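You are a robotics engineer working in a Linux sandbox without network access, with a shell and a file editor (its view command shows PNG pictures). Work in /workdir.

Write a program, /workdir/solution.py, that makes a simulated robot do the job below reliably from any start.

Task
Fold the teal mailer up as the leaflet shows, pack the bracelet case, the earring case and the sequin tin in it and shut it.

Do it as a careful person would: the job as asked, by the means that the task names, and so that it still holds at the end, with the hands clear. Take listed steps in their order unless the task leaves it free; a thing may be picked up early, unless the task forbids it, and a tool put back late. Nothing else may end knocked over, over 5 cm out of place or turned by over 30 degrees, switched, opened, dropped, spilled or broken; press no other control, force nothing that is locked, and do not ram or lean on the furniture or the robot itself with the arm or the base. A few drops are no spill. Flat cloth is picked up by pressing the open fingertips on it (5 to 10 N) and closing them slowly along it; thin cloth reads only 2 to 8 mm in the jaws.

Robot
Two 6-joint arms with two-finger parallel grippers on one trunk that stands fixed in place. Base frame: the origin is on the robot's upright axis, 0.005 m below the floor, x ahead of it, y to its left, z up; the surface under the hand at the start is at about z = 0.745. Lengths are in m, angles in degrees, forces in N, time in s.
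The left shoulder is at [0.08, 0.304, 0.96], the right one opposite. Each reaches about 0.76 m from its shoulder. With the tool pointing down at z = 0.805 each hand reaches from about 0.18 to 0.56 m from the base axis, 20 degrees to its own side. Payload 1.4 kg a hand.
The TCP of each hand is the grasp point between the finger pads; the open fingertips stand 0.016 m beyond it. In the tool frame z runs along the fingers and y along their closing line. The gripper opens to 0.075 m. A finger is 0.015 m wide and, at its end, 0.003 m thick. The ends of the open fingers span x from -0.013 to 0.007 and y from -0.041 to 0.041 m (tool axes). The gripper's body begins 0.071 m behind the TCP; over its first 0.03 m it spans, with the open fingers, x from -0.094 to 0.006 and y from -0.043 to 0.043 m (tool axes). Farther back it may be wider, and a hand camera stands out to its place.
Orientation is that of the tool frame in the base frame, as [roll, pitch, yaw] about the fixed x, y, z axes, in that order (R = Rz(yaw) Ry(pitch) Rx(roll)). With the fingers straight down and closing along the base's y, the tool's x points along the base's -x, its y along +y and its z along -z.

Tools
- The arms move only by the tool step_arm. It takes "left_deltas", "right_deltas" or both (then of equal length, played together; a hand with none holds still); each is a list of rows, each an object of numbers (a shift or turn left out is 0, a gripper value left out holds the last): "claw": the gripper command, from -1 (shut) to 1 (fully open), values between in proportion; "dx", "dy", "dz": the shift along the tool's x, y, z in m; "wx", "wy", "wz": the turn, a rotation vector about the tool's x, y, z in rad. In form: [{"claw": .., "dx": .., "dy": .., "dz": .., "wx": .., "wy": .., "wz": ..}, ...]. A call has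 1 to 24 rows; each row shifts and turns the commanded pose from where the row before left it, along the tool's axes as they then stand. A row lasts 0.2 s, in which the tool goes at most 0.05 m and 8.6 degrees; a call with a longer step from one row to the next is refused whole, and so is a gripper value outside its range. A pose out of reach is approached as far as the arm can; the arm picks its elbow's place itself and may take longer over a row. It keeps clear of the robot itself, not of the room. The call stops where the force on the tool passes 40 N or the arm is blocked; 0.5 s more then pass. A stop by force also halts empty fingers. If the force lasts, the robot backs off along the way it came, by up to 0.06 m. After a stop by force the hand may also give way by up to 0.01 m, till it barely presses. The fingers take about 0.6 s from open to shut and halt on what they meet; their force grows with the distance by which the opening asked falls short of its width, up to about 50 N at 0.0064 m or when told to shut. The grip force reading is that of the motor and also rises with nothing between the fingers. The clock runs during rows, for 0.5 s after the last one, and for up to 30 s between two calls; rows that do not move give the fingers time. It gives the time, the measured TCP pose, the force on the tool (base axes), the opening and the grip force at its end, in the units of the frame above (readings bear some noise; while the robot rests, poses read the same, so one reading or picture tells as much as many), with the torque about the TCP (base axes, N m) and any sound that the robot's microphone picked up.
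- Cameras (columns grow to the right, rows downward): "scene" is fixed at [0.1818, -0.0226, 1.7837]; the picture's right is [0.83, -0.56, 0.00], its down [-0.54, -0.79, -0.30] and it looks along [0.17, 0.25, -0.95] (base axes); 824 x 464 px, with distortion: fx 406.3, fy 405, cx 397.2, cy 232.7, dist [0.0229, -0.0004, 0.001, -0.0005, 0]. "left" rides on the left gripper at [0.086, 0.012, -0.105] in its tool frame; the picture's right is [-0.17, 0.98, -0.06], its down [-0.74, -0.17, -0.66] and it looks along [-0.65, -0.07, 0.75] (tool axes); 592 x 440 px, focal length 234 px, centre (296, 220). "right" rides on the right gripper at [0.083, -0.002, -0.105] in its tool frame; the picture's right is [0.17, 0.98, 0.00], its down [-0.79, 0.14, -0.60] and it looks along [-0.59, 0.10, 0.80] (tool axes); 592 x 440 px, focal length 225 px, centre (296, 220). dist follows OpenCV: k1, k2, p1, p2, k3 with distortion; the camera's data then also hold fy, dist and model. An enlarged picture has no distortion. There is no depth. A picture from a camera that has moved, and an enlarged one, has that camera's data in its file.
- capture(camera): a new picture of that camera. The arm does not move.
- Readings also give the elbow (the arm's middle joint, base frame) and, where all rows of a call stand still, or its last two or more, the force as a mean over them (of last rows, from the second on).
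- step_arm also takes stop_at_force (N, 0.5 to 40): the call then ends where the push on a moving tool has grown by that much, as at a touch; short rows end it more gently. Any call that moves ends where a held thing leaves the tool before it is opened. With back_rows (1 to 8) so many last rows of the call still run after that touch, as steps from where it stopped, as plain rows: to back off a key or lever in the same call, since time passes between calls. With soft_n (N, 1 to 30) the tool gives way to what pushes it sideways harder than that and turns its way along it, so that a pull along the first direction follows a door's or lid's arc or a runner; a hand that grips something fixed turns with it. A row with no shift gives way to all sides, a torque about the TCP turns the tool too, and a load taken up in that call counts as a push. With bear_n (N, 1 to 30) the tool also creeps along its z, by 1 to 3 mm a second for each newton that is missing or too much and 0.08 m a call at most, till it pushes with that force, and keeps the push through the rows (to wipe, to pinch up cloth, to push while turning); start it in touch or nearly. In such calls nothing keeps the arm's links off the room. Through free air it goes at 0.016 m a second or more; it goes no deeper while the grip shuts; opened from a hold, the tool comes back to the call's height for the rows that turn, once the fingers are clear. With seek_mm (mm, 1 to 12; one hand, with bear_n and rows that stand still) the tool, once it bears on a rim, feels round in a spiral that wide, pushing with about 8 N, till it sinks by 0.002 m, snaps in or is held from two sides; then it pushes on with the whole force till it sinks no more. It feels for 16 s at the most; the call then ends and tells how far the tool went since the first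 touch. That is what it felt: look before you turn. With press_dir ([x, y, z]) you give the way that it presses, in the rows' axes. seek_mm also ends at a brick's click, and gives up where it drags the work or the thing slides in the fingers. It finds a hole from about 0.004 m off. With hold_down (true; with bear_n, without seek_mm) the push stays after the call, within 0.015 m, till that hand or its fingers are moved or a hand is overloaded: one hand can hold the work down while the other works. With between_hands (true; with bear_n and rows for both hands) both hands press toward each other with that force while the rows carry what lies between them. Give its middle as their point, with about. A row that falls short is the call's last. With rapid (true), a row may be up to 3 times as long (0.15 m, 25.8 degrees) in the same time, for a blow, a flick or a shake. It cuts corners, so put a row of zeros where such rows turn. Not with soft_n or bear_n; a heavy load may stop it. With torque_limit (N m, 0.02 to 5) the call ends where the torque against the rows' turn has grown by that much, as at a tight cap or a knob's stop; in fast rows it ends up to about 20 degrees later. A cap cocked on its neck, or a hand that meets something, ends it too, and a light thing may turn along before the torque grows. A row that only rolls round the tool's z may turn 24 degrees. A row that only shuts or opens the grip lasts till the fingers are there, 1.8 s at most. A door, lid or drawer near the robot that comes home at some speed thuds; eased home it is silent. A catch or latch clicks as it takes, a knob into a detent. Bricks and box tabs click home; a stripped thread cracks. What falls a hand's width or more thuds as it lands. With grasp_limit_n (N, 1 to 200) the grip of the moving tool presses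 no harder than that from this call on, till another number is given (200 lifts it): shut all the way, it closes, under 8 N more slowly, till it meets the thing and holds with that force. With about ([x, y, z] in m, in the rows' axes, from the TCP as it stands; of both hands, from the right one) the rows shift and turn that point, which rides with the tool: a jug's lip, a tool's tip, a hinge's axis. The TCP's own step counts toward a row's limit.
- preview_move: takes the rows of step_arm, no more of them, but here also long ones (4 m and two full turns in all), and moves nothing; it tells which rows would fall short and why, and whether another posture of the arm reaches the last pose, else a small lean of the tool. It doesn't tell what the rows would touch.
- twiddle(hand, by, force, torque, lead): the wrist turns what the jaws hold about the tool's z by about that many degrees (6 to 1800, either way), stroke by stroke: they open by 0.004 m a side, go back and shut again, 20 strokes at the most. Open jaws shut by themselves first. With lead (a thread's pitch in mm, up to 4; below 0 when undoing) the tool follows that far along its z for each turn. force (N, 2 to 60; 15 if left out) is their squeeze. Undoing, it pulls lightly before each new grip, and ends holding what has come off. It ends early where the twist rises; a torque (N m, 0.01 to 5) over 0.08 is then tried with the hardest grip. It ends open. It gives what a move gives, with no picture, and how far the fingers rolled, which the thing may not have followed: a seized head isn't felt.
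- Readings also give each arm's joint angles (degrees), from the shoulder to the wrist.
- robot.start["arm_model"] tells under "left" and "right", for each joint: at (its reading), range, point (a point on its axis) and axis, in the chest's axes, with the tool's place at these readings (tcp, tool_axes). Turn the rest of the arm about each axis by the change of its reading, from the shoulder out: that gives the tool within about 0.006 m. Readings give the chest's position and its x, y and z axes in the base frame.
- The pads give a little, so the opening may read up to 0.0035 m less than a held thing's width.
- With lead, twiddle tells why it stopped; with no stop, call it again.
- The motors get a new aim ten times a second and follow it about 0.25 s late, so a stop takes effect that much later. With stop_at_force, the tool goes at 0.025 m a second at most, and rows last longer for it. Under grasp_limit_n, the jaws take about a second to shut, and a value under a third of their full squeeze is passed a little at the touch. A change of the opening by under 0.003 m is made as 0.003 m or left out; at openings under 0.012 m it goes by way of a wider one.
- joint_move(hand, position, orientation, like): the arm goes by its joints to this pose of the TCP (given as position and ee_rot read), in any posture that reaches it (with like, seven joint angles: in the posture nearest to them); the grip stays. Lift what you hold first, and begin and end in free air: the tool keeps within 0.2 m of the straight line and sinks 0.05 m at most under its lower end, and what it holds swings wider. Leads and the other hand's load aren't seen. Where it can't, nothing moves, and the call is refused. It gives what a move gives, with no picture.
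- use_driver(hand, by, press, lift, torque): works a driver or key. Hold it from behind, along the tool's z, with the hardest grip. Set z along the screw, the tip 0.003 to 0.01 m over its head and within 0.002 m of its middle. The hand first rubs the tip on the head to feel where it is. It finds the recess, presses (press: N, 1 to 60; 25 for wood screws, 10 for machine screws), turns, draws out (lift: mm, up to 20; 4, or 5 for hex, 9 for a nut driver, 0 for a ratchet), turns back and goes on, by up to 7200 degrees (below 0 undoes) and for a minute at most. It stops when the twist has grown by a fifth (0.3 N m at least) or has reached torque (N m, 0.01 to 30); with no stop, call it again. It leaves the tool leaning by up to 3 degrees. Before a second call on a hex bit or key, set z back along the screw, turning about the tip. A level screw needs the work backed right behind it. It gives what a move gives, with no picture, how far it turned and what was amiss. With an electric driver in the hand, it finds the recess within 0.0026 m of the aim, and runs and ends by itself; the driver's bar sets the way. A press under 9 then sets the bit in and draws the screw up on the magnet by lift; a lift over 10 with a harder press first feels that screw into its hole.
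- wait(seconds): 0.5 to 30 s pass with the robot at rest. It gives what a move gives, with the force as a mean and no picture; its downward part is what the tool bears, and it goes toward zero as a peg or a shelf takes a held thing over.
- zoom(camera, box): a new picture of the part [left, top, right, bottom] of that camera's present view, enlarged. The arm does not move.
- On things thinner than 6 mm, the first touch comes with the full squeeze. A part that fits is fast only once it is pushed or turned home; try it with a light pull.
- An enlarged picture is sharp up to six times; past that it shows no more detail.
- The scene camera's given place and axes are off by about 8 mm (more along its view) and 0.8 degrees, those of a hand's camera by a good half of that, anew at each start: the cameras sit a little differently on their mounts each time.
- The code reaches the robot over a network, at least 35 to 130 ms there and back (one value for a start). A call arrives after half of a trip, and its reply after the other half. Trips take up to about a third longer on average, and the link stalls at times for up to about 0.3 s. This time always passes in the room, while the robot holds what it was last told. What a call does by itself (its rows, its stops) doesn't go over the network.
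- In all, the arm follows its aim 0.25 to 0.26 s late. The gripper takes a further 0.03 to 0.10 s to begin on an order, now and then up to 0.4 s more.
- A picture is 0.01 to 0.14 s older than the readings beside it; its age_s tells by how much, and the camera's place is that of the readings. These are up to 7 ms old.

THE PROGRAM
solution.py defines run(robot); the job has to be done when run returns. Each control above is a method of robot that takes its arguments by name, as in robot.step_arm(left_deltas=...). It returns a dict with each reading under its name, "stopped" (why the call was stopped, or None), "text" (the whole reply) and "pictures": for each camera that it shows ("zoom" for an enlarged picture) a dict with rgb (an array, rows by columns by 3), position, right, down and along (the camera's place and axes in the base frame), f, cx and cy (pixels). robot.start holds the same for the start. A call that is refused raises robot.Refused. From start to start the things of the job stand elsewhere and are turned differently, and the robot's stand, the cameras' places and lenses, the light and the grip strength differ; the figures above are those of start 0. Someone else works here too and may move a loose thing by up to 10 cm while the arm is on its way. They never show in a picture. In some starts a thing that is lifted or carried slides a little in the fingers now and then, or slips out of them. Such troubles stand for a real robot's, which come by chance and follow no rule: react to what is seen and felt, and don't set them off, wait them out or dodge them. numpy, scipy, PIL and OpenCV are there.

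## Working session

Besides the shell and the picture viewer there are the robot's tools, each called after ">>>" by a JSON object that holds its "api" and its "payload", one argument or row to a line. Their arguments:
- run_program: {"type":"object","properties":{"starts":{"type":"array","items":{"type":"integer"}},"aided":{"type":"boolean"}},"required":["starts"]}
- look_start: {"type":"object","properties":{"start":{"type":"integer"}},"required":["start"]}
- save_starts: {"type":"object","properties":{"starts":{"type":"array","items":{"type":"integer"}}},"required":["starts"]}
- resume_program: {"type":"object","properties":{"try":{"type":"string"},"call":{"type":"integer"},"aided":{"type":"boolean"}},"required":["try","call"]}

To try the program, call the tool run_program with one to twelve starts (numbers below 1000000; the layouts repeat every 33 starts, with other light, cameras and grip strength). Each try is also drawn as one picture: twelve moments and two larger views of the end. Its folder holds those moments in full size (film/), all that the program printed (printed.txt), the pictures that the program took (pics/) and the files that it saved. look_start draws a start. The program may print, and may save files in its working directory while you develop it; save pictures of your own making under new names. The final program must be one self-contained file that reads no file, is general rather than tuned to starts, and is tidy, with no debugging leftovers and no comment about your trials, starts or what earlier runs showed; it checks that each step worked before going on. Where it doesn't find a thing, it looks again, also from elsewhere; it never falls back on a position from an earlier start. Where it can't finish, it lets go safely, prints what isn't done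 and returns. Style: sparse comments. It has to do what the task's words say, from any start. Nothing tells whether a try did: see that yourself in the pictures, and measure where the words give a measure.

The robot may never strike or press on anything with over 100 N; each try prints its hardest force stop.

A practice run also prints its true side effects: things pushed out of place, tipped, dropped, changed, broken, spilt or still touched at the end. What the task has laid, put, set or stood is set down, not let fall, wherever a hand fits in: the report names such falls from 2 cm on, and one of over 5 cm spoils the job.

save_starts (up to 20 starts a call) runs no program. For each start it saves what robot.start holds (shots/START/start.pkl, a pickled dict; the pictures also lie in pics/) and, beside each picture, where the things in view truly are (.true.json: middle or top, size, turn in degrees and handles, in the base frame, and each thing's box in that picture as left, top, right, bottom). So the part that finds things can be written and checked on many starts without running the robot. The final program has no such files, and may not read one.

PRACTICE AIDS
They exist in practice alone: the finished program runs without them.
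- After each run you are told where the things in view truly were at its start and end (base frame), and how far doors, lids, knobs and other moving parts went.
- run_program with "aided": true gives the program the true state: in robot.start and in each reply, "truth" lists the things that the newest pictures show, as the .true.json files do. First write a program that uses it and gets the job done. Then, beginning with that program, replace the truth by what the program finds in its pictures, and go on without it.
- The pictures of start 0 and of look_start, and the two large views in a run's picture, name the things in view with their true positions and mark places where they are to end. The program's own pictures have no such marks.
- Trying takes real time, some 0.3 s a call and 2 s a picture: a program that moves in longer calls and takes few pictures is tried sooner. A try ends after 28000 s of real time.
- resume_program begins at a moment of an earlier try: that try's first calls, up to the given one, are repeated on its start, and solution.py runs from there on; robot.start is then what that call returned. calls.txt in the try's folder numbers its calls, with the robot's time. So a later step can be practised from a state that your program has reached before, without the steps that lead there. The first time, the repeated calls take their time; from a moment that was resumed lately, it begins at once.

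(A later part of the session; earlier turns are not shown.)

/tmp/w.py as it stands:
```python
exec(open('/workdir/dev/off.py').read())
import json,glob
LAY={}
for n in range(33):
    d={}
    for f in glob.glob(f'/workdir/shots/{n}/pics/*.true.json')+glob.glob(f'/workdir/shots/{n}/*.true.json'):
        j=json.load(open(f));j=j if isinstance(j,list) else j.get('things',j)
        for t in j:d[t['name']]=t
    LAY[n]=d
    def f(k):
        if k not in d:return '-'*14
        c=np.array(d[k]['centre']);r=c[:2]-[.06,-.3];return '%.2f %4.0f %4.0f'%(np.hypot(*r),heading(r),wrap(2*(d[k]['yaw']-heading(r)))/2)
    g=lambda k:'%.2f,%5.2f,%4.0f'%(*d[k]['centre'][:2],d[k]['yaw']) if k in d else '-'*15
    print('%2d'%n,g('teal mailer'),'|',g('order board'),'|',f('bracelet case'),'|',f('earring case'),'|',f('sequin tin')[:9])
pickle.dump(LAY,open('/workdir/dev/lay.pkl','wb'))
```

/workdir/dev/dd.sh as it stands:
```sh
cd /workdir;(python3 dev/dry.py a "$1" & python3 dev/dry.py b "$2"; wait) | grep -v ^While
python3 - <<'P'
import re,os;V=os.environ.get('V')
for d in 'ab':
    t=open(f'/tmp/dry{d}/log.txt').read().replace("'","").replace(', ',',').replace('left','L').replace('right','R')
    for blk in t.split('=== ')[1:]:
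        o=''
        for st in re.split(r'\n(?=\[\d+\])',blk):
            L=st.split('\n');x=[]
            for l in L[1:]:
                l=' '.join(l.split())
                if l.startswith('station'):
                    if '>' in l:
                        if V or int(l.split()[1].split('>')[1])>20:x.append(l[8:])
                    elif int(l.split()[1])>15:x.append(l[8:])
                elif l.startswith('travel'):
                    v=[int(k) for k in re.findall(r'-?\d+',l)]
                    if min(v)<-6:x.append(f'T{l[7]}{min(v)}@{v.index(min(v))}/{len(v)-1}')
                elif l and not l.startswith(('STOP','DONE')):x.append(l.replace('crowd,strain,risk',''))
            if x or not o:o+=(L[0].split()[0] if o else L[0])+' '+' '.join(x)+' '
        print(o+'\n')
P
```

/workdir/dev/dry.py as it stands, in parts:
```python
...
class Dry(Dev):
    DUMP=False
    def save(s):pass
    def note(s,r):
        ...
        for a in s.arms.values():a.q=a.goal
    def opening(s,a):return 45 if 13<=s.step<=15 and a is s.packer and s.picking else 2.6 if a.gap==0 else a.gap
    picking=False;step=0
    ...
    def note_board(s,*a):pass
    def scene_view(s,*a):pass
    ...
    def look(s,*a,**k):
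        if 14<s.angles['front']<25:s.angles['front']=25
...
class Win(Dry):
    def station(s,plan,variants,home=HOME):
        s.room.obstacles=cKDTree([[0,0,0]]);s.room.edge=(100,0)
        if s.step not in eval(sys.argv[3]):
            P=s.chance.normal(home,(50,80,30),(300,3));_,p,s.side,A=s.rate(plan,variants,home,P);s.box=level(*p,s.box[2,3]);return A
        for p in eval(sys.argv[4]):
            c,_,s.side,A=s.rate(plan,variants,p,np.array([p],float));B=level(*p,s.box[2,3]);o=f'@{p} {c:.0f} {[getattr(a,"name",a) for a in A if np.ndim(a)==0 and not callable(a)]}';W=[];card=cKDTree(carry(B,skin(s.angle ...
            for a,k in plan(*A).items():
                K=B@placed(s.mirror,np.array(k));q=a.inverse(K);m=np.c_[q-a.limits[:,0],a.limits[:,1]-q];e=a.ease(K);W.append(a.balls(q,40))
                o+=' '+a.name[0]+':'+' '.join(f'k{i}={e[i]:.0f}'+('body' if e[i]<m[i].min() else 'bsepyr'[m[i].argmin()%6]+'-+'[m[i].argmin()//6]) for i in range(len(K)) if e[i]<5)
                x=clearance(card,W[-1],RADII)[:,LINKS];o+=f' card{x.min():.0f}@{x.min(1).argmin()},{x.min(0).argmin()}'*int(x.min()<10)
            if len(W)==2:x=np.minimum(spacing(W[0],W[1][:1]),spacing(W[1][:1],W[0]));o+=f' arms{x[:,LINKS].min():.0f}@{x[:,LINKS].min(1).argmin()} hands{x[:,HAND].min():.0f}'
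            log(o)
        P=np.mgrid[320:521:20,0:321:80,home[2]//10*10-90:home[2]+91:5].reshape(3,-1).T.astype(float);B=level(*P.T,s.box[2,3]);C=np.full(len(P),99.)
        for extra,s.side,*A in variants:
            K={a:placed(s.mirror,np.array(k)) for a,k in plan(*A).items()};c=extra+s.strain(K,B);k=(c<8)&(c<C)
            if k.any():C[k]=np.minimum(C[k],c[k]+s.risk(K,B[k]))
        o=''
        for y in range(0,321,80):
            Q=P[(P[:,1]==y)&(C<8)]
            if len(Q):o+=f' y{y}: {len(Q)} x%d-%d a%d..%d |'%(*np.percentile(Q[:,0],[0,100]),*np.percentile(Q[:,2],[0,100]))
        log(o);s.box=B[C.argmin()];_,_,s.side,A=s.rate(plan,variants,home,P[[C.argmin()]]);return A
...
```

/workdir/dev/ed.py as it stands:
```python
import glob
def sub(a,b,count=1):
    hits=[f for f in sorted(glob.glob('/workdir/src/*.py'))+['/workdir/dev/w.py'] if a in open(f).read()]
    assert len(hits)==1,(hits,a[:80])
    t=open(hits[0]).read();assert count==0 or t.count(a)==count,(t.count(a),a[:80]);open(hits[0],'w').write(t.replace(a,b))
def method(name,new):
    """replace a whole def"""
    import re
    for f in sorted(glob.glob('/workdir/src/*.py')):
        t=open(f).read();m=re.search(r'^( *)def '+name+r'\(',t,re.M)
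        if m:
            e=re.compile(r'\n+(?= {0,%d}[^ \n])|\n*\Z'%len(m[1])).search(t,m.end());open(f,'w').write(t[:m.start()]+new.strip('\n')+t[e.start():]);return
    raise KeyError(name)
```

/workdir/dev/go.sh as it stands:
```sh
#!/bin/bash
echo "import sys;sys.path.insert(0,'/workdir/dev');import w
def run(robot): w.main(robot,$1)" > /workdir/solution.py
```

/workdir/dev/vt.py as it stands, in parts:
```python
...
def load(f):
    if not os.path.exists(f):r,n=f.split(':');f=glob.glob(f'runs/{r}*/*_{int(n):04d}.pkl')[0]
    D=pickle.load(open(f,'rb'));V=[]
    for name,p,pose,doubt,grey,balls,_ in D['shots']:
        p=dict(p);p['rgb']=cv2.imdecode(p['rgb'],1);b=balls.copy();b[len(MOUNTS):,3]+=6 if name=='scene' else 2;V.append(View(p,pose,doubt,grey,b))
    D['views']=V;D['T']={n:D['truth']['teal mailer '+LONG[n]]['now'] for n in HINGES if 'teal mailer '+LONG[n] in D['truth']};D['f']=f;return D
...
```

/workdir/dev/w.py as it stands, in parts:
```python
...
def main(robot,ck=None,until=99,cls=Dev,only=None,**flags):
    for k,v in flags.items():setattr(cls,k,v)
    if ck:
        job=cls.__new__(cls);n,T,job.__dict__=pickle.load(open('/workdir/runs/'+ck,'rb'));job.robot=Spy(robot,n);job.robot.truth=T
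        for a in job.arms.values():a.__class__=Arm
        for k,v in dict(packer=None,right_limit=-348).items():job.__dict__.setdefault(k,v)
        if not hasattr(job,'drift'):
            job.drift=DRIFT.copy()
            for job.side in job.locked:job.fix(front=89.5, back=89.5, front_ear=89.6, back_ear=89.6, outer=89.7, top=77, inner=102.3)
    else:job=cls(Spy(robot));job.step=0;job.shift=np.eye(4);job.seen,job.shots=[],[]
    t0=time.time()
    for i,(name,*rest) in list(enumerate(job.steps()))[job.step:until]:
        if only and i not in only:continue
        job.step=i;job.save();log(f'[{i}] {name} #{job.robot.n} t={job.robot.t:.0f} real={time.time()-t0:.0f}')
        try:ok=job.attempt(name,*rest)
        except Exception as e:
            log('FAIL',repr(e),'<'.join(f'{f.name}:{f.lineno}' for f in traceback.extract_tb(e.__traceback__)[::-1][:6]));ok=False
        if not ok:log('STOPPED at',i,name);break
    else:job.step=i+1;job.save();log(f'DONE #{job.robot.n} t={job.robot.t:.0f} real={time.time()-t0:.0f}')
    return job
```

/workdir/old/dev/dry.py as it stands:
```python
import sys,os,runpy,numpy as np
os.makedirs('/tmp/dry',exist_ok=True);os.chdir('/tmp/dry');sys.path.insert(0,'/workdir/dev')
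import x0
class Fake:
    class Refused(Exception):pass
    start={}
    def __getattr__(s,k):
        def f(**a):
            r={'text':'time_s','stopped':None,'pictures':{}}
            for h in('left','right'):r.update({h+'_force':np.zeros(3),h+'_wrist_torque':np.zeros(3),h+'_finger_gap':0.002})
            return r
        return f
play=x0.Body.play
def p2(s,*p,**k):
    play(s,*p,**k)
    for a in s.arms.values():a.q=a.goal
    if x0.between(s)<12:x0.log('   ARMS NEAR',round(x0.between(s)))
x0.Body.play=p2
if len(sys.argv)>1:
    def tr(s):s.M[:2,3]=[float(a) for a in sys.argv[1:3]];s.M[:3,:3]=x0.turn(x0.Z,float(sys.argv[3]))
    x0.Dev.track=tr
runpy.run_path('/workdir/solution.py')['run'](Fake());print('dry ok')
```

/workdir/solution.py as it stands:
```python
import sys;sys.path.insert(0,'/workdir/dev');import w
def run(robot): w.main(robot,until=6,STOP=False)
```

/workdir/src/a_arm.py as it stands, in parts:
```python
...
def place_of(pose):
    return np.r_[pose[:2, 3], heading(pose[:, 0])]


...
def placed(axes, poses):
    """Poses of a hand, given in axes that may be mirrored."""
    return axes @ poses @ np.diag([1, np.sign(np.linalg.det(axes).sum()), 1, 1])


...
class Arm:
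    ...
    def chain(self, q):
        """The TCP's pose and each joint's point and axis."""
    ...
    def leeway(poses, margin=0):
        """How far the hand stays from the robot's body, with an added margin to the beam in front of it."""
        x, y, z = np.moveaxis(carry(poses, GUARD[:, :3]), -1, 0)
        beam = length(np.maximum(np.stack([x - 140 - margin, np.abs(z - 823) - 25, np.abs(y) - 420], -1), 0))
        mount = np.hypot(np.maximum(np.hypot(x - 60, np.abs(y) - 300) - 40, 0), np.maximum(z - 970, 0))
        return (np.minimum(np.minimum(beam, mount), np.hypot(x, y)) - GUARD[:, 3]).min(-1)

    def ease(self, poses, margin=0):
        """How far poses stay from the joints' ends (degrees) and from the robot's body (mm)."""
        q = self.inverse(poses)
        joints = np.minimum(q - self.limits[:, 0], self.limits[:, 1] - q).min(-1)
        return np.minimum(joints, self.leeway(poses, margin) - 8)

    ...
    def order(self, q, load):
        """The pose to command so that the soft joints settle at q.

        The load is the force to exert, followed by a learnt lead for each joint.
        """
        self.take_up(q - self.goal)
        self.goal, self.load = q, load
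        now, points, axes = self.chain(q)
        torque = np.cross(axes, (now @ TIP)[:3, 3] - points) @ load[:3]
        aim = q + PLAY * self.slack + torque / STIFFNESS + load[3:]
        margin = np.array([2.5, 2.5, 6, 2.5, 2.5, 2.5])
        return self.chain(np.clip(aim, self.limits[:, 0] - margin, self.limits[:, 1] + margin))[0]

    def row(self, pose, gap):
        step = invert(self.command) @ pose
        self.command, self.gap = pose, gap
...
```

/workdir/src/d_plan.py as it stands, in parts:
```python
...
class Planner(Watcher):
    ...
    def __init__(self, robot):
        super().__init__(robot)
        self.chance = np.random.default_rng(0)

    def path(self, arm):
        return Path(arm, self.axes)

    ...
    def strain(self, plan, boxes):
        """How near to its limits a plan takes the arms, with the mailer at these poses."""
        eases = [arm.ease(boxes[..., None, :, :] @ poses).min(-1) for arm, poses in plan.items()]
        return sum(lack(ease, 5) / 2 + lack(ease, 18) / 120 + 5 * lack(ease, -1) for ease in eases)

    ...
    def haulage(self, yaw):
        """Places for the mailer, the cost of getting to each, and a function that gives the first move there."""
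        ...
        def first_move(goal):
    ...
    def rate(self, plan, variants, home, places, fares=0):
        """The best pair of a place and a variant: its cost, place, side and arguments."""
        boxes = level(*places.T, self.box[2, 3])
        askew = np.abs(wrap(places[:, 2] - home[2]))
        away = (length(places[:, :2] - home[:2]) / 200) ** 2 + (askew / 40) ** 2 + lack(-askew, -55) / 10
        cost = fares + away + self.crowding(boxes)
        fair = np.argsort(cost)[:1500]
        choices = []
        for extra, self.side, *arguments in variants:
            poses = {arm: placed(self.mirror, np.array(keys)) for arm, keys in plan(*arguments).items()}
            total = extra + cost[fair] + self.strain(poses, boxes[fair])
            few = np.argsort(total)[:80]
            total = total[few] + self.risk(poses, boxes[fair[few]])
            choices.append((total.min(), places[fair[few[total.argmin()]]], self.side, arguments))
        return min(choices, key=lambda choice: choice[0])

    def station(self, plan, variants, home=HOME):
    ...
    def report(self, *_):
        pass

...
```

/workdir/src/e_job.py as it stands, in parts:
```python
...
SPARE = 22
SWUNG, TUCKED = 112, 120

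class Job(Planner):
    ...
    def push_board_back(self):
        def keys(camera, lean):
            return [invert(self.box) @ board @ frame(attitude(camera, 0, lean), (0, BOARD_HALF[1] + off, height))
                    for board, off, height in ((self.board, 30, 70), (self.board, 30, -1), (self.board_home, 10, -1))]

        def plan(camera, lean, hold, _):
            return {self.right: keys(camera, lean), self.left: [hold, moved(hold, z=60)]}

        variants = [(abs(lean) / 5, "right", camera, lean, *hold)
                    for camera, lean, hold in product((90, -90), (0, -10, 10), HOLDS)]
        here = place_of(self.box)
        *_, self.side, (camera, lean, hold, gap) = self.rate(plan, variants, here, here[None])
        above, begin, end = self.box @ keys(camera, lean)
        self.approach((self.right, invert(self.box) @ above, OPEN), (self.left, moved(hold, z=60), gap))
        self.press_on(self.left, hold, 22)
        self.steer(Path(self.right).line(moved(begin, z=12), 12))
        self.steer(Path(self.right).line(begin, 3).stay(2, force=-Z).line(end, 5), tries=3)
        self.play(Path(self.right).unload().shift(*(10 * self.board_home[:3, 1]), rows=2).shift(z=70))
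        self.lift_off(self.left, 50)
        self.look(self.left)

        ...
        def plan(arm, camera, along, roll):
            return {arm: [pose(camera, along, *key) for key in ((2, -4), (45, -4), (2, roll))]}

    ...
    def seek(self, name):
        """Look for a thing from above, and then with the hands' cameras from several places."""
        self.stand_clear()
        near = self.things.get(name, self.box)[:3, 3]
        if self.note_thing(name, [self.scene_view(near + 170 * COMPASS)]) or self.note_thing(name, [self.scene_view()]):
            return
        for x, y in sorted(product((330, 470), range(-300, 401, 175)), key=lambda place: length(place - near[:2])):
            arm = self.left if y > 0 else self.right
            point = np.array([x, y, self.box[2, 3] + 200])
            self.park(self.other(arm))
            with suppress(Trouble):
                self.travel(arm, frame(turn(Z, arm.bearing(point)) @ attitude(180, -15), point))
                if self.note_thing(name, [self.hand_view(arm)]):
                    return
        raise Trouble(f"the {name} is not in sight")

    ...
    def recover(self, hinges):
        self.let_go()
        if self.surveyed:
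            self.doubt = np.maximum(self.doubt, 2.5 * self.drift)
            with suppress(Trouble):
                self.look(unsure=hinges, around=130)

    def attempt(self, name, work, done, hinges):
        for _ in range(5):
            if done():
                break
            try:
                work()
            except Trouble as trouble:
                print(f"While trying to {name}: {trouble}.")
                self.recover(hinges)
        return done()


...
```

```bash
cd /workdir && cat > /tmp/e.py <<'EOF'
import sys;sys.path.insert(0,'dev')
from ed import *
sub('''        aim = q + PLAY * self.slack + torque / STIFFNESS + load[3:]
        margin = np.array([2.5, 2.5, 6, 2.5, 2.5, 2.5])
        return self.chain(np.clip(aim, self.limits[:, 0] - margin, self.limits[:, 1] + margin))[0]
''','''        margin = np.array([2.5, 2.5, 6, 2.5, 2.5, 2.5])
        aims = q + np.outer(np.linspace(1, 0, 9), PLAY * self.slack + torque / STIFFNESS + load[3:])
        poses = self.chain(np.clip(aims, self.limits[:, 0] - margin, self.limits[:, 1] + margin))[0]
        return poses[np.argmax(np.minimum(self.leeway(poses @ TIP), 0))]
''')
sub('''        """How near to its limits a plan takes the arms, with the mailer at these poses."""
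        eases = [arm.ease(boxes[..., None, :, :] @ poses).min(-1) for arm, poses in plan.items()]
''','''        """How near to its limits a plan takes the arms. To press on the table, they aim nearer to the body."""
        eases = [arm.ease(boxes[..., None, :, :] @ poses, 22 * (poses[:, 2, 3:] < 3)).min(-1)
                 for arm, poses in plan.items()]
''')
# retries avoid the variant that failed
sub('''        for extra, self.side, *arguments in variants:
            poses = {arm: placed(self.mirror, np.array(keys)) for arm, keys in plan(*arguments).items()}
            total = extra + cost[fair] + self.strain(poses, boxes[fair])
''','''        for index, (extra, self.side, *arguments) in enumerate(variants):
            poses = {arm: placed(self.mirror, np.array(keys)) for arm, keys in plan(*arguments).items()}
            total = extra + 2 * self.failed.count(index) + cost[fair] + self.strain(poses, boxes[fair])
''')
sub('''            choices.append((total.min(), places[fair[few[total.argmin()]]], self.side, arguments))
        return min(choices, key=lambda choice: choice[0])
''','''            choices.append((total.min(), index, places[fair[few[total.argmin()]]]))
        return min(choices)
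''')
sub('''its cost, place, side and arguments."""''','''its cost, the variant's index, and the place."""''')
method('station','''
    def station(self, plan, variants, home=HOME, moves=8):
        """Choose among the variants of a step, first moving the mailer where that helps.

        A variant is its cost, its side and the plan's arguments. The plan gives each arm's key poses.
        """
        for move in range(moves + 1):
            staying, self.chosen, _ = self.rate(plan, variants, home, place_of(self.box)[None])
            cost = worth = staying - 2 - move
            if worth > HAUL + 1 and move < moves:
                *ways, first_move = self.haulage(home[2])
                cost, _, place = self.rate(plan, variants, home, *ways)
            _, self.side, *arguments = variants[self.chosen]
            self.report(staying, cost, [first_move(place)] if cost < worth else [], arguments)
            if cost >= worth:
                return arguments
            self.side = "right"
            first_move(place)()
''')
sub('''        self.chance = np.random.default_rng(0)
''','''        self.chance = np.random.default_rng(0)
        self.chosen, self.failed = None, []
''')
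sub('''        here = place_of(self.box)
        *_, self.side, (camera, lean, hold, gap) = self.rate(plan, variants, here, here[None])
''','''        camera, lean, hold, gap = self.station(plan, variants, place_of(self.box), moves=0)
''')
sub('''        for _ in range(5):
            if done():
                break
            try:
                work()
            except Trouble as trouble:
                print(f"While trying to {name}: {trouble}.")
                self.recover(hinges)
''','''        self.failed = []
        while len(self.failed) < 6 and not done():
            try:
                work()
            except Trouble as trouble:
                print(f"While trying to {name}: {trouble}.")
                self.recover(hinges)
            self.failed.append(self.chosen)
''')
sub('''    def station(s,plan,variants,home=HOME):
        A=super().station(plan,variants,home);''','''    def station(s,plan,variants,home=HOME,**k):
        A=super().station(plan,variants,home,**k);''')
sub("dict(packer=None,right_limit=-348)","dict(packer=None,right_limit=-348,failed=[],chosen=None)")
sub('''            with suppress(Trouble):
                self.look(unsure=hinges, around=130)
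''','''            with suppress(Trouble):
                self.look(unsure=hinges, around=130)
                self.note_board([self.scene_view()])
''')
EOF
python3 /tmp/e.py && cat src/c_sight.py
```

```text
# ------------------------------------------------------------------- sight

def tint(rgb):
    """Red and blue against green, as logarithms."""
    light = np.log(rgb.astype(np.float32) + 8)
    return light[..., ::2] - light[..., 1:2]


def grey_of(picture):
    colours = tint(picture["rgb"])
    return np.median(colours[(picture["rgb"].max(-1) > 70) & (np.abs(colours[..., 0]) < 0.4)], axis=0)


def pick(image, pixels, outside=0):
    """The image's values at these pixels."""
    grid = np.float32(pixels).reshape(-1, *pixels.shape[-2:])
    values = cv2.remap(image, grid, None, cv2.INTER_LINEAR, borderValue=outside)
    return values.reshape(pixels.shape[:-1] + image.shape[2:])


def project(lens, points):
    """Pixels of points that are given in a camera's axes."""
    x, y = np.moveaxis(np.clip(points[..., :2] / np.maximum(points[..., 2:], 1), -3, 3), -1, 0)
    k1, k2, p1, p2, k3 = np.zeros(5) if lens.get("dist") is None else lens["dist"]
    square = x * x + y * y
    bulge = 1 + square * (k1 + square * (k2 + square * k3)) + 2 * (p1 * y + p2 * x)
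    return np.stack([(x * bulge + p2 * square) * lens["f"] + lens["cx"] - 0.5,
                     (y * bulge + p1 * square) * lens.get("fy", lens["f"]) + lens["cy"] - 0.5], -1)


class View:
    """A picture, the pose of its camera, and how far that pose may be off (mm, degrees)."""

    def __init__(self, picture, pose, doubt, grey, balls):
        self.picture, self.pose, self.doubt = picture, pose, np.repeat(doubt, 3)
        self.rgb = cv2.GaussianBlur(picture["rgb"].astype(np.float32), (0, 0), 0.7)
        self.tint = tint(self.rgb) - np.float32(grey)
        self.teal = np.clip((-self.tint[..., 0] - 0.15) / 0.2, 0, 1)
        self.green = np.maximum(self.rgb[..., 1] - self.rgb[..., 0] * np.float32(np.exp(-grey[0])), 0)
        y, x = np.indices(self.teal.shape)[:, 2::4, 2::4] + 0.5
        self.rays = unit(np.stack([x - picture["cx"], y - picture["cy"], 0 * x + picture["f"]], -1))
        self.hidden = self.covered(balls)

    def pixels(self, points):
        return project(self.picture, carry(invert(self.pose), points))

    def covered(self, balls):
        """Where these balls stand in the way."""
        middles, radii = carry(invert(self.pose), balls[:, :3]), balls[:, 3]
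        tangent = (middles ** 2).sum(1) - radii ** 2
        apart_from_lens = tangent > 30 ** 2
        met = (self.rays @ middles[apart_from_lens].T > np.sqrt(tangent[apart_from_lens])).any(-1)
        return cv2.resize(cv2.dilate(np.float32(met), np.ones((3, 3))), self.teal.shape[::-1])

    def mismatch(self, panels):
        """How much of the picture is teal beside these panels, or not teal on them, as a share of its teal."""
        seen = self.hidden[2::4, 2::4] < 0.5
        teal = self.teal[2::4, 2::4][seen]
        return np.abs(teal - np.isfinite(cast(panels, np.zeros(3), self.rays[seen]))).sum() / (teal.sum() + 800)

    def edges(self, box, angles, change, span):
        """For each edge point in sight: how it shifts with each unknown, and how well each shift suits."""
        into = invert(self.pose @ nudge(change))
        panels = into @ box @ fold(angles)
        own = panels[EDGE_PANEL]
        points, outward, normal = each(own, EDGE) + own[:, :3, 3], each(own, EDGE_OUT), own[:, :3, 2]
        facing = -(unit(points) * normal).sum(1)
        points = points + HALF_CARD * normal * np.sign(facing)[:, None]
        pixels = project(self.picture, points)
        rates = np.stack([project(self.picture, points + axis) - pixels for axis in np.eye(3)], 1)
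        across = unit((np.cross(normal, outward)[..., None] * rates).sum(1)[:, ::-1] * [1, -1])
        across *= np.sign(((outward[..., None] * rates).sum(1) * across).sum(1))[:, None]
        slope = (rates * across[:, None]).sum(-1)

        def depth(shift):
            return cast(panels, np.zeros(3), unit(points + shift * unit(slope)))

        lone = np.isinf(depth(3.5)) & np.isinf(depth(7))
        cut = EDGE_NEIGHBOUR < 0
        bent = (normal * panels[EDGE_NEIGHBOUR, :3, 2]).sum(1) < cos(35)
        ends = lone | cut & ((unit(points) * outward).sum(1) < -0.3)
        inside = depth(-2.5)
        keep = ((cut | bent) & (np.abs(facing) > 0.08) & (points[:, 2] > 30) & (inside < np.inf)
                & (depth(0) > length(points) - 6) & (pick(self.hidden, pixels, 1) < 0.5))
        if not keep.any():
            return np.zeros((0, len(HINGES) + 9)), np.zeros((0, 4 * span + 1))

        axes = np.vstack([panels[0, :3, 2], each(panels[1:], np.cross([PANELS[n][2] for n in HINGES], Z))])
        pivots = each(panels, np.array([place * way for _, place, way, _ in PANELS.values()])) + panels[:, :3, 3]
        turning = np.radians((np.cross(axes, points[:, None] - pivots) * slope[:, None]).sum(-1))
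        turning[:, 1:] *= HANGS_ON[EDGE_PANEL]
        shifts = np.c_[slope @ panels[0, :3, :2], turning, -slope, np.radians(np.cross(slope, points))]
        return shifts[keep], self.profiles(pixels[keep], across[keep], span, ends[keep, None], lone[keep, None])

    def profiles(self, pixels, across, span, ends, lone):
        """How much like the card's edge the picture looks, each half pixel along these lines."""
        line = pixels[:, None] + np.arange(-span - 4, span + 4.1, 0.5)[:, None] * across[:, None]
        green, teal, hidden = pick(self.green, line), pick(self.teal, line), pick(self.hidden, line, 1)

        def at(values, shift):
            return values[:, 8 + shift:values.shape[1] - 8 + shift]

        drop = (at(green, -2) - at(green, 2)) / (np.maximum(at(green, -5), at(green, 5)) + 8)
        match = np.where(ends, np.maximum(drop, 0), np.abs(drop)) * at(teal, -5) * (1 - 0.8 * lone * at(teal, 8))
        return np.where(at(hidden, 0) > 0.5, 0.1, np.tanh(match))


def search(shifts, profiles, state, doubt):
    """The change of the unknowns that puts the most edge points on edges."""
    middle, rows = profiles.shape[1] // 2, np.arange(len(profiles))[:, None]
    width = middle // 8 | 1
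    merit = np.pad(cv2.blur(cv2.dilate(np.float32(profiles), np.ones((1, width))), (width, 1)), ((0, 0), (1, 1)))
    singles = np.eye(len(state))[:, None] * np.linspace(-3, 3, 61)[:, None]
    places = np.array(list(product(np.linspace(-2.5, 2.5, 15), repeat=3))) @ np.eye(len(state))[:3]
    step = np.zeros(len(state))
    for moves in [places, *singles[3:3 + len(HINGES)], places / 5]:
        trials = step + moves * doubt
        cells = np.clip(2 * shifts @ trials.T + middle + 1.5, 0, 2 * middle + 2).astype(int)
        step = trials[np.argmax(merit[rows, cells].sum(0) - (((state + trials) / doubt) ** 2).sum(1))]
    return step


def polish(shifts, profiles, state, doubt):
    """The change of the unknowns that brings edge points onto the nearest edges, and the doubt that is left."""
    middle, rows = profiles.shape[1] // 2, np.arange(len(profiles))
    peak = np.argmax((profiles * (1 - 0.4 * np.abs(np.linspace(-1, 1, 2 * middle + 1))))[:, 1:-1], 1) + 1
    before, best, after = (profiles[rows, peak + k] for k in (-1, 0, 1))
    miss = (peak - middle + np.clip((after - before) / np.maximum(4 * best - 2 * before - 2 * after, 1e-3), -1, 1)) / 2
    step = np.zeros(len(state))
    for _ in range(4):
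        weight = (best > 0.15) * best / (1 + (middle / 6) ** 2) / (1 + ((miss - shifts @ step) * 8 / middle) ** 2)
        spread = np.linalg.inv(shifts.T * weight @ shifts + np.diag(doubt ** -2.0))
        step = spread @ (shifts.T * weight @ miss - state / doubt ** 2)
    return step, np.sqrt(np.diag(spread)), np.sum(best > 0.25)


class Fit:
    """The mailer's model laid on the edges in some views. The doubt is that of its x, y, yaw and hinges."""

    def __init__(self, views, box, angles, doubt):
        count = len(doubt)
        doubt = np.concatenate([doubt] + [view.doubt for view in views])
        state = np.zeros(len(doubt))
        for span in (60, 40, 24, 12, 7, 4, 3):
            self.box = box @ level(*state[:3])
            self.angles = {name: angles[name] + change for name, change in zip(HINGES, state[3:])}
            changes = state[count:].reshape(-1, 6)
            self.cameras = [view.pose @ nudge(change) for view, change in zip(views, changes)]
            found = [view.edges(self.box, self.angles, change, span) for view, change in zip(views, changes)]
            shifts = np.vstack([np.c_[own[:, :count], np.kron(which, own[:, count:])]
                                for which, (own, _) in zip(np.eye(len(views)), found)])
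            profiles = np.vstack([own for _, own in found])
            if span > 20 and len(profiles):
                state += search(shifts, profiles, state, doubt)
            else:
                step, left, self.matched = polish(shifts, profiles, state, doubt)
                state += step
        self.doubt, self.share = left[:count], self.matched / max(len(profiles), 1)
        mismatch = sum(view.mismatch(invert(camera) @ self.box @ fold(self.angles))
                       for view, camera in zip(views, self.cameras))
        self.score = self.matched - 0.2 * len(profiles) - 500 * mismatch


# -------------------------------------------------------------------- room

CELL = 4
GRID = np.stack(np.meshgrid(np.arange(0, 940, CELL), np.arange(-760, 900, CELL), 0.0, indexing="ij"), -1)[:, :, 0]
MOUNTS = np.array([[60, y, z, 62] for y in (-300, 300) for z in (870, 930, 990)])


def disc(radius):
    return cv2.getStructuringElement(cv2.MORPH_ELLIPSE, (2 * radius + 1,) * 2)


def from_above(view, height):
    """The pixels of a level grid, and which of its cells the robot leaves in sight."""
    cells, lens = GRID + height * Z, view.pose[:3, 3]
    pixels = view.pixels(cells)
    seen = pick(view.hidden, pixels, 1) < 0.05
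    for top in (800, 850):
        x, y, _ = np.moveaxis(cells + (lens - cells) * (top - height) / (lens[2] - height), -1, 0)
        seen &= (x > 165) | (np.abs(y) > 445)
    return pixels, seen


def shading(view, height):
    """The colours of a level grid, how sharply they change, and which cells are in sight."""
    pixels, seen = from_above(view, height)
    light = np.log(cv2.GaussianBlur(pick(view.rgb, pixels), (0, 0), 0.7) + 8)
    return light, cv2.morphologyEx(light, cv2.MORPH_GRADIENT, disc(1)).max(-1), cv2.erode(np.uint8(seen), disc(3)) > 0


def find_mailer(view, box, angles, yaws):
    """The pose at which the mailer's shape covers the most teal, or None."""
    height, lens = box[2, 3], view.pose[:3, 3] - box[:3, 3]
    pixels, seen = from_above(view, height)
    teal = (pick(view.teal, pixels) > 0.5) & (pick(view.tint, pixels)[..., 1] < 0.3)
    votes = np.float32(seen * (2.0 * teal - 1))
    outlines = [carry(pose, outline) for pose, outline in zip(fold(angles), OUTLINES)]
    best, pose = 0.2, None
    for yaw in yaws:
        card = np.zeros((171, 171), np.float32)
        for outline in outlines:
            rays = outline @ turn(Z, yaw).T - lens
            cv2.fillPoly(card, [np.int32((lens - rays * lens[2] / rays[:, 2:])[:, 1::-1] / CELL + 85.5)], 1)
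        score = cv2.filter2D(votes, -1, 2 * card - cv2.dilate(card, disc(4)), borderType=cv2.BORDER_CONSTANT)
        if score.max() / card.sum() > best:
            best, pose = score.max() / card.sum(), level(*GRID.reshape(-1, 3)[score.argmax(), :2], yaw, height)
    return pose


class Room:
    """The table's front edge and what stands on the table beside the mailer."""

    def __init__(self, views, box, board, things):
        self.height = box[2, 3]
        colours, contrast = np.full(GRID.shape, np.nan, np.float32), np.full(GRID.shape[:2], np.inf)
        for view in views:
            light, steps, seen = shading(view, self.height)
            colours[seen], contrast[seen] = np.fmax(colours, light)[seen], np.minimum(contrast, steps)[seen]
        card = cv2.dilate(np.uint8(panel_at(carry(invert(box), GRID)) >= 0), disc(3)) > 0
        colours[card] = np.nan
        self.edge = self.front_edge(colours, box)
        rough = np.uint8((contrast > 0.13) & np.isfinite(contrast) & ~card & (self.depth(GRID) > 16))
        _, labels, stats, _ = cv2.connectedComponentsWithStats(rough)
        self.clutter = (rough > 0) & (stats[labels, cv2.CC_STAT_AREA] > 25)
        cells = GRID[::2, ::2][self.clutter[::2, ::2]]
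        cells = cells[np.any(np.abs(carry(invert(board), cells))[:, :2] > BOARD_HALF[:2] + 45, 1)]
        self.fixed = np.vstack([cells + 4 * Z] + [cells[::2] + z * Z for z in range(25, 200, 25)]) + self.height * Z
        self.set_out(board, things)

    def set_out(self, board, things):
        rims = [carry(pose, rim(name)) for name, pose in things.items()]
        self.obstacles = cKDTree(np.vstack([self.fixed, carry(board, BOARD_SKIN), *rims]))

    @staticmethod
    def front_edge(colours, box):
        """The line x = a + b y across which the colour changes the most steadily."""
        a, b = np.meshgrid(np.arange(100, 420, 3.0), np.arange(-0.4, 0.4, 0.01))
        y = np.arange(-450, 750, 8.0)
        cells = (np.stack(np.broadcast_arrays(y, a[..., None] + b[..., None] * y), -1) - GRID[0, 0, 1::-1]) / CELL
        step = np.abs(pick(colours, cells + [0, 1.5], np.nan) - pick(colours, cells - [0, 1.5], np.nan)).max(-1)
        beyond = np.abs(pick(colours, cells + [0, 9], np.nan) - pick(colours, cells + [0, 2], np.nan)).max(-1)
        score = np.nansum(np.minimum(step, 0.2) - np.minimum(beyond, 0.2) - 0.04, -1)
        score[a + b * box[1, 3] > box[0, 3] - 50] = 0
        best = score.argmax()
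        return (a.flat[best], b.flat[best]) if score.max() > 1 else (150.0, 0.0)

    def depth(self, points):
        """How far points lie behind the table's front edge."""
        return points[..., 0] - self.edge[0] - self.edge[1] * points[..., 1]


# ------------------------------------------------------------------ things

THICK, BOARD = 17, 9
BOARD_HALF = np.array([145, 50, 0])
BOARD_SKIN = np.mgrid[-1:1:31j, -1:1:11j, :1].reshape(3, -1).T * BOARD_HALF
# Length, width, the turn after which it looks the same, and tint.
THINGS = {
    "bracelet case": (100, 40, 180, (0.27, 0.49)),
    "earring case": (50, 50, 90, (0.86, 0.03)),
    "sequin tin": (44, 44, 15, (0.21, -0.77)),
}
COMPASS = turn(Z, np.arange(0, 360, 15)) @ X


def corners(name):
    """The corners of a thing's coloured part, from the middle of its underside."""
    long, wide, period, _ = THINGS[name]
    if period < 90:
        return (wide / 2 - 2.5) * COMPASS + THICK * Z
    return np.array(list(product((-long / 2, long / 2), (-wide / 2, wide / 2), (4, THICK))))


def rim(name):
    """Points round a thing's top."""
    long, wide, period, _ = THINGS[name]
    ring = COMPASS if period < 90 else COMPASS / np.abs(COMPASS).max(1)[:, None]
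    return ring * [long / 2, wide / 2, 0] + THICK * Z


def find_board(view, things, height):
    """The pose at which the board's outline lies on sharp edges and has these things on it."""
    def outline(margin, middle):
        ends = (BOARD_HALF + margin) * [[1, 1, 0], [1, -1, 0], [-1, -1, 0], [-1, 1, 0]] @ turn(Z, yaw).T
        return [np.int32((ends + middle)[:, 1::-1] / CELL + 0.5)]

    _, steps, seen = shading(view, height)
    votes, best, pose = np.float32(np.where(seen, np.minimum(steps, 0.4), 0.15)), -np.inf, None
    for yaw in range(0, 180, 2):
        inner, outer = (cv2.polylines(np.zeros((85, 85)), outline(margin, 42 * CELL), True, 1) for margin in (-2, 16))
        score = cv2.filter2D(votes, -1, inner / inner.sum() - 0.5 * outer / outer.sum())
        for thing in things.values():
            score += cv2.fillPoly(0 * votes, outline(-12, thing[:3, 3] - GRID[0, 0]), 0.1)
        if score.max() > best:
            best, pose = score.max(), level(*GRID.reshape(-1, 3)[score.argmax(), :2], yaw, height)
    return pose


def find_thing(view, name, height):
    """How badly the best patch of its colour suits its shape (mm), and the pose that this gives."""
    *_, period, colour = THINGS[name]
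    along = view.tint @ np.float32(unit(colour))
    lens, ways, best = view.picture, COMPASS[:, :2].T, (np.inf, None)
    mask = np.uint8((along > 0.45 * length(colour)) & (along > cos(28) * length(view.tint)))
    mask = cv2.morphologyEx(mask, cv2.MORPH_CLOSE, disc(1 + int(4 * lens["f"] / (view.pose[2, 3] - height))))
    patches, _ = cv2.findContours(mask, cv2.RETR_EXTERNAL, cv2.CHAIN_APPROX_NONE)
    for patch in sorted(patches, key=cv2.contourArea)[-6:]:
        x, y = patch.mean((0, 1))
        ray = view.pose[:3, :3] @ [x - lens["cx"], y - lens["cy"], lens["f"]]
        scale = (height + THICK - view.pose[2, 3]) / min(ray[2], -1e-3)
        middle, extent = view.pose[:3, 3] + scale * ray, (patch[:, 0] @ ways).max(0) + 0.4
        if not 400 < cv2.contourArea(patch) * scale ** 2 < 12000 or scale > 4:
            continue

        def misfit(place):
            return scale * ((view.pixels(carry(level(*place, height), corners(name))) @ ways).max(0) - extent)

        guess = min(([*middle[:2], yaw] for yaw in range(0, period, 15)), key=lambda place: length(misfit(place)))
        result = least_squares(misfit, guess, max_nfev=12)
        error = result.fun.std() + abs(result.fun.mean()) / 4
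        if error < best[0]:
            best = error, level(*result.x, height)
    return best
```

```bash
cd /workdir && cat > /tmp/e.py <<'EOF'
import sys;sys.path.insert(0,'dev')
from ed import *
sub('''                self.note_board([self.scene_view()])

    def attempt''','''            if self.things:
                self.note_board([self.scene_view()])

    def attempt''')
sub("SWUNG, TUCKED = 112, 120","SWUNG, TUCKED = 116, 120")
EOF
python3 /tmp/e.py && time V=1 bash dev/dd.sh "[1]" "[3]" && bash dev/go.sh "STOP=False"
```

```text
start 1  [0] box [364 125 -90] [2] 22>12 L371,209,-90 probe -4.0: +-2.0 f0 dz4.9 Fz0 probe -2.8: +-2.0 f0 dz3.4 Fz0 probe -1.6: +-2.0 f0 dz2.0 Fz0 probe -0.4: +-2.0 f0 dz0.5 Fz0 probe 0.8: +-2.0 f0 dz1.0 Fz0 probe 2.0: +-2.0 f0 dz2.4 Fz0 [3] probe -4.0: +-2.0 f0 dz4.9 Fz0 probe -2.8: +-2.0 f0 dz3.4 Fz0 probe -1.6: +-2.0 f0 dz2.0 Fz0 probe -0.4: +-2.0 f0 dz0.5 Fz0 probe 0.8: +-2.0 f0 dz1.0 Fz0 probe 2.0: +-2.0 f0 dz2.4 Fz0 [4] probe -4.0: +-2.0 f0 dz4.9 Fz0 probe -2.8: +-2.0 f0 dz3.4 Fz0 probe -1.6: +-2.0 f0 dz2.0 Fz0 probe -0.4: +-2.0 f0 dz0.5 Fz0 probe 0.8: +-2.0 f0 dz1.0 Fz0 probe 2.0: +-2.0 f0 dz2.4 Fz0 [5] 526>18 L403,281,-90 527>9 L339,245,-36 probe -4.0: +-2.0 f0 dz4.9 Fz0 probe -2.8: +-2.0 f0 dz3.4 Fz0 probe -1.6: +-2.0 f0 dz2.0 Fz0 probe -0.4: +-2.0 f0 dz0.5 Fz0 probe 0.8: +-2.0 f0 dz1.0 Fz0 probe 2.0: +-2.0 f0 dz2.4 Fz0 [6] 17404>5 R355,173,0 [7] 137>6 R451,173,-54 [8] 363>5 L435,209,-90 [9] 1130>8 L387,209,-63 [13] 10145>6 L419,209,-81 [14] grasp l 0,16 [15] grasp l 0,16 [16] grasp l 0,24 FAIL Trouble(the sequin tin is not in the jaws) check_grip:570<pick_up:565<bring:523<bring:19<pack:512<pack:66 

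start 3  [0] box [ 441 228 -104] [2] 18>16 L425,264,-104 probe -4.0: +-2.0 f0 dz4.9 Fz-0 probe -2.8: +-2.0 f0 dz3.4 Fz-0 probe -1.6: +-2.0 f0 dz2.0 Fz-0 probe -0.4: +-2.0 f0 dz0.5 Fz-0 probe 0.8: +-2.0 f0 dz1.0 Fz-0 probe 2.0: +-2.0 f0 dz2.4 Fz-0 [3] probe -4.0: +-2.0 f0 dz4.9 Fz-0 probe -2.8: +-2.0 f0 dz3.4 Fz-0 probe -1.6: +-2.0 f0 dz2.0 Fz-0 probe -0.4: +-2.0 f0 dz0.5 Fz-0 probe 0.8: +-2.0 f0 dz1.0 Fz-0 probe 2.0: +-2.0 f0 dz2.4 Fz-0 [4] probe -4.0: +-2.0 f0 dz4.9 Fz-0 probe -2.8: +-2.0 f0 dz3.4 Fz-0 probe -1.6: +-2.0 f0 dz2.0 Fz-0 probe -0.4: +-2.0 f0 dz0.5 Fz-0 probe 0.8: +-2.0 f0 dz1.0 Fz-0 probe 2.0: +-2.0 f0 dz2.4 Fz-0 [5] 662>11 L457,228,-95 572>6 L392,227,-22 probe -4.0: +-2.0 f0 dz4.9 Fz-0 probe -2.8: +-2.0 f0 dz3.4 Fz-0 probe -1.6: +-2.0 f0 dz2.0 Fz-0 probe -0.4: +-2.0 f0 dz0.5 Fz-0 probe 0.8: +-2.0 f0 dz1.0 Fz-0 probe 2.0: +-2.0 f0 dz2.4 Fz-0 [6] 2892>5 R392,192,3 [7] 635>6 R456,155,-59 [8] 368>5 L424,155,-86 [9] 183>7 L424,119,-50 [10] 367>5 L424,156,-68 [11] 8>5 L408,228,-95 [12] 379>6 L376,192,-77 [13] 54>5 L392,192,-86 [14] 138>4 L392,120,-86 grasp r 0,16 [15] grasp r 0,16 [16] grasp r 0,20 FAIL Trouble(the sequin tin is not in the jaws) check_grip:570<pick_up:565<bring:523<bring:19<pack:512<pack:66 

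real	1m34.544s
user	2m18.277s
sys	0m3.312s
```

```bash
cd /workdir && sed -i 's/13<=s.step<=15/14<=s.step<=16/; s/    def save(s):pass/    def save(s):pass\n    def report_grip(s,*a):pass/' dev/dry.py && cat solution.py
```

```text
import sys;sys.path.insert(0,'/workdir/dev');import w
def run(robot): w.main(robot,STOP=False)
```

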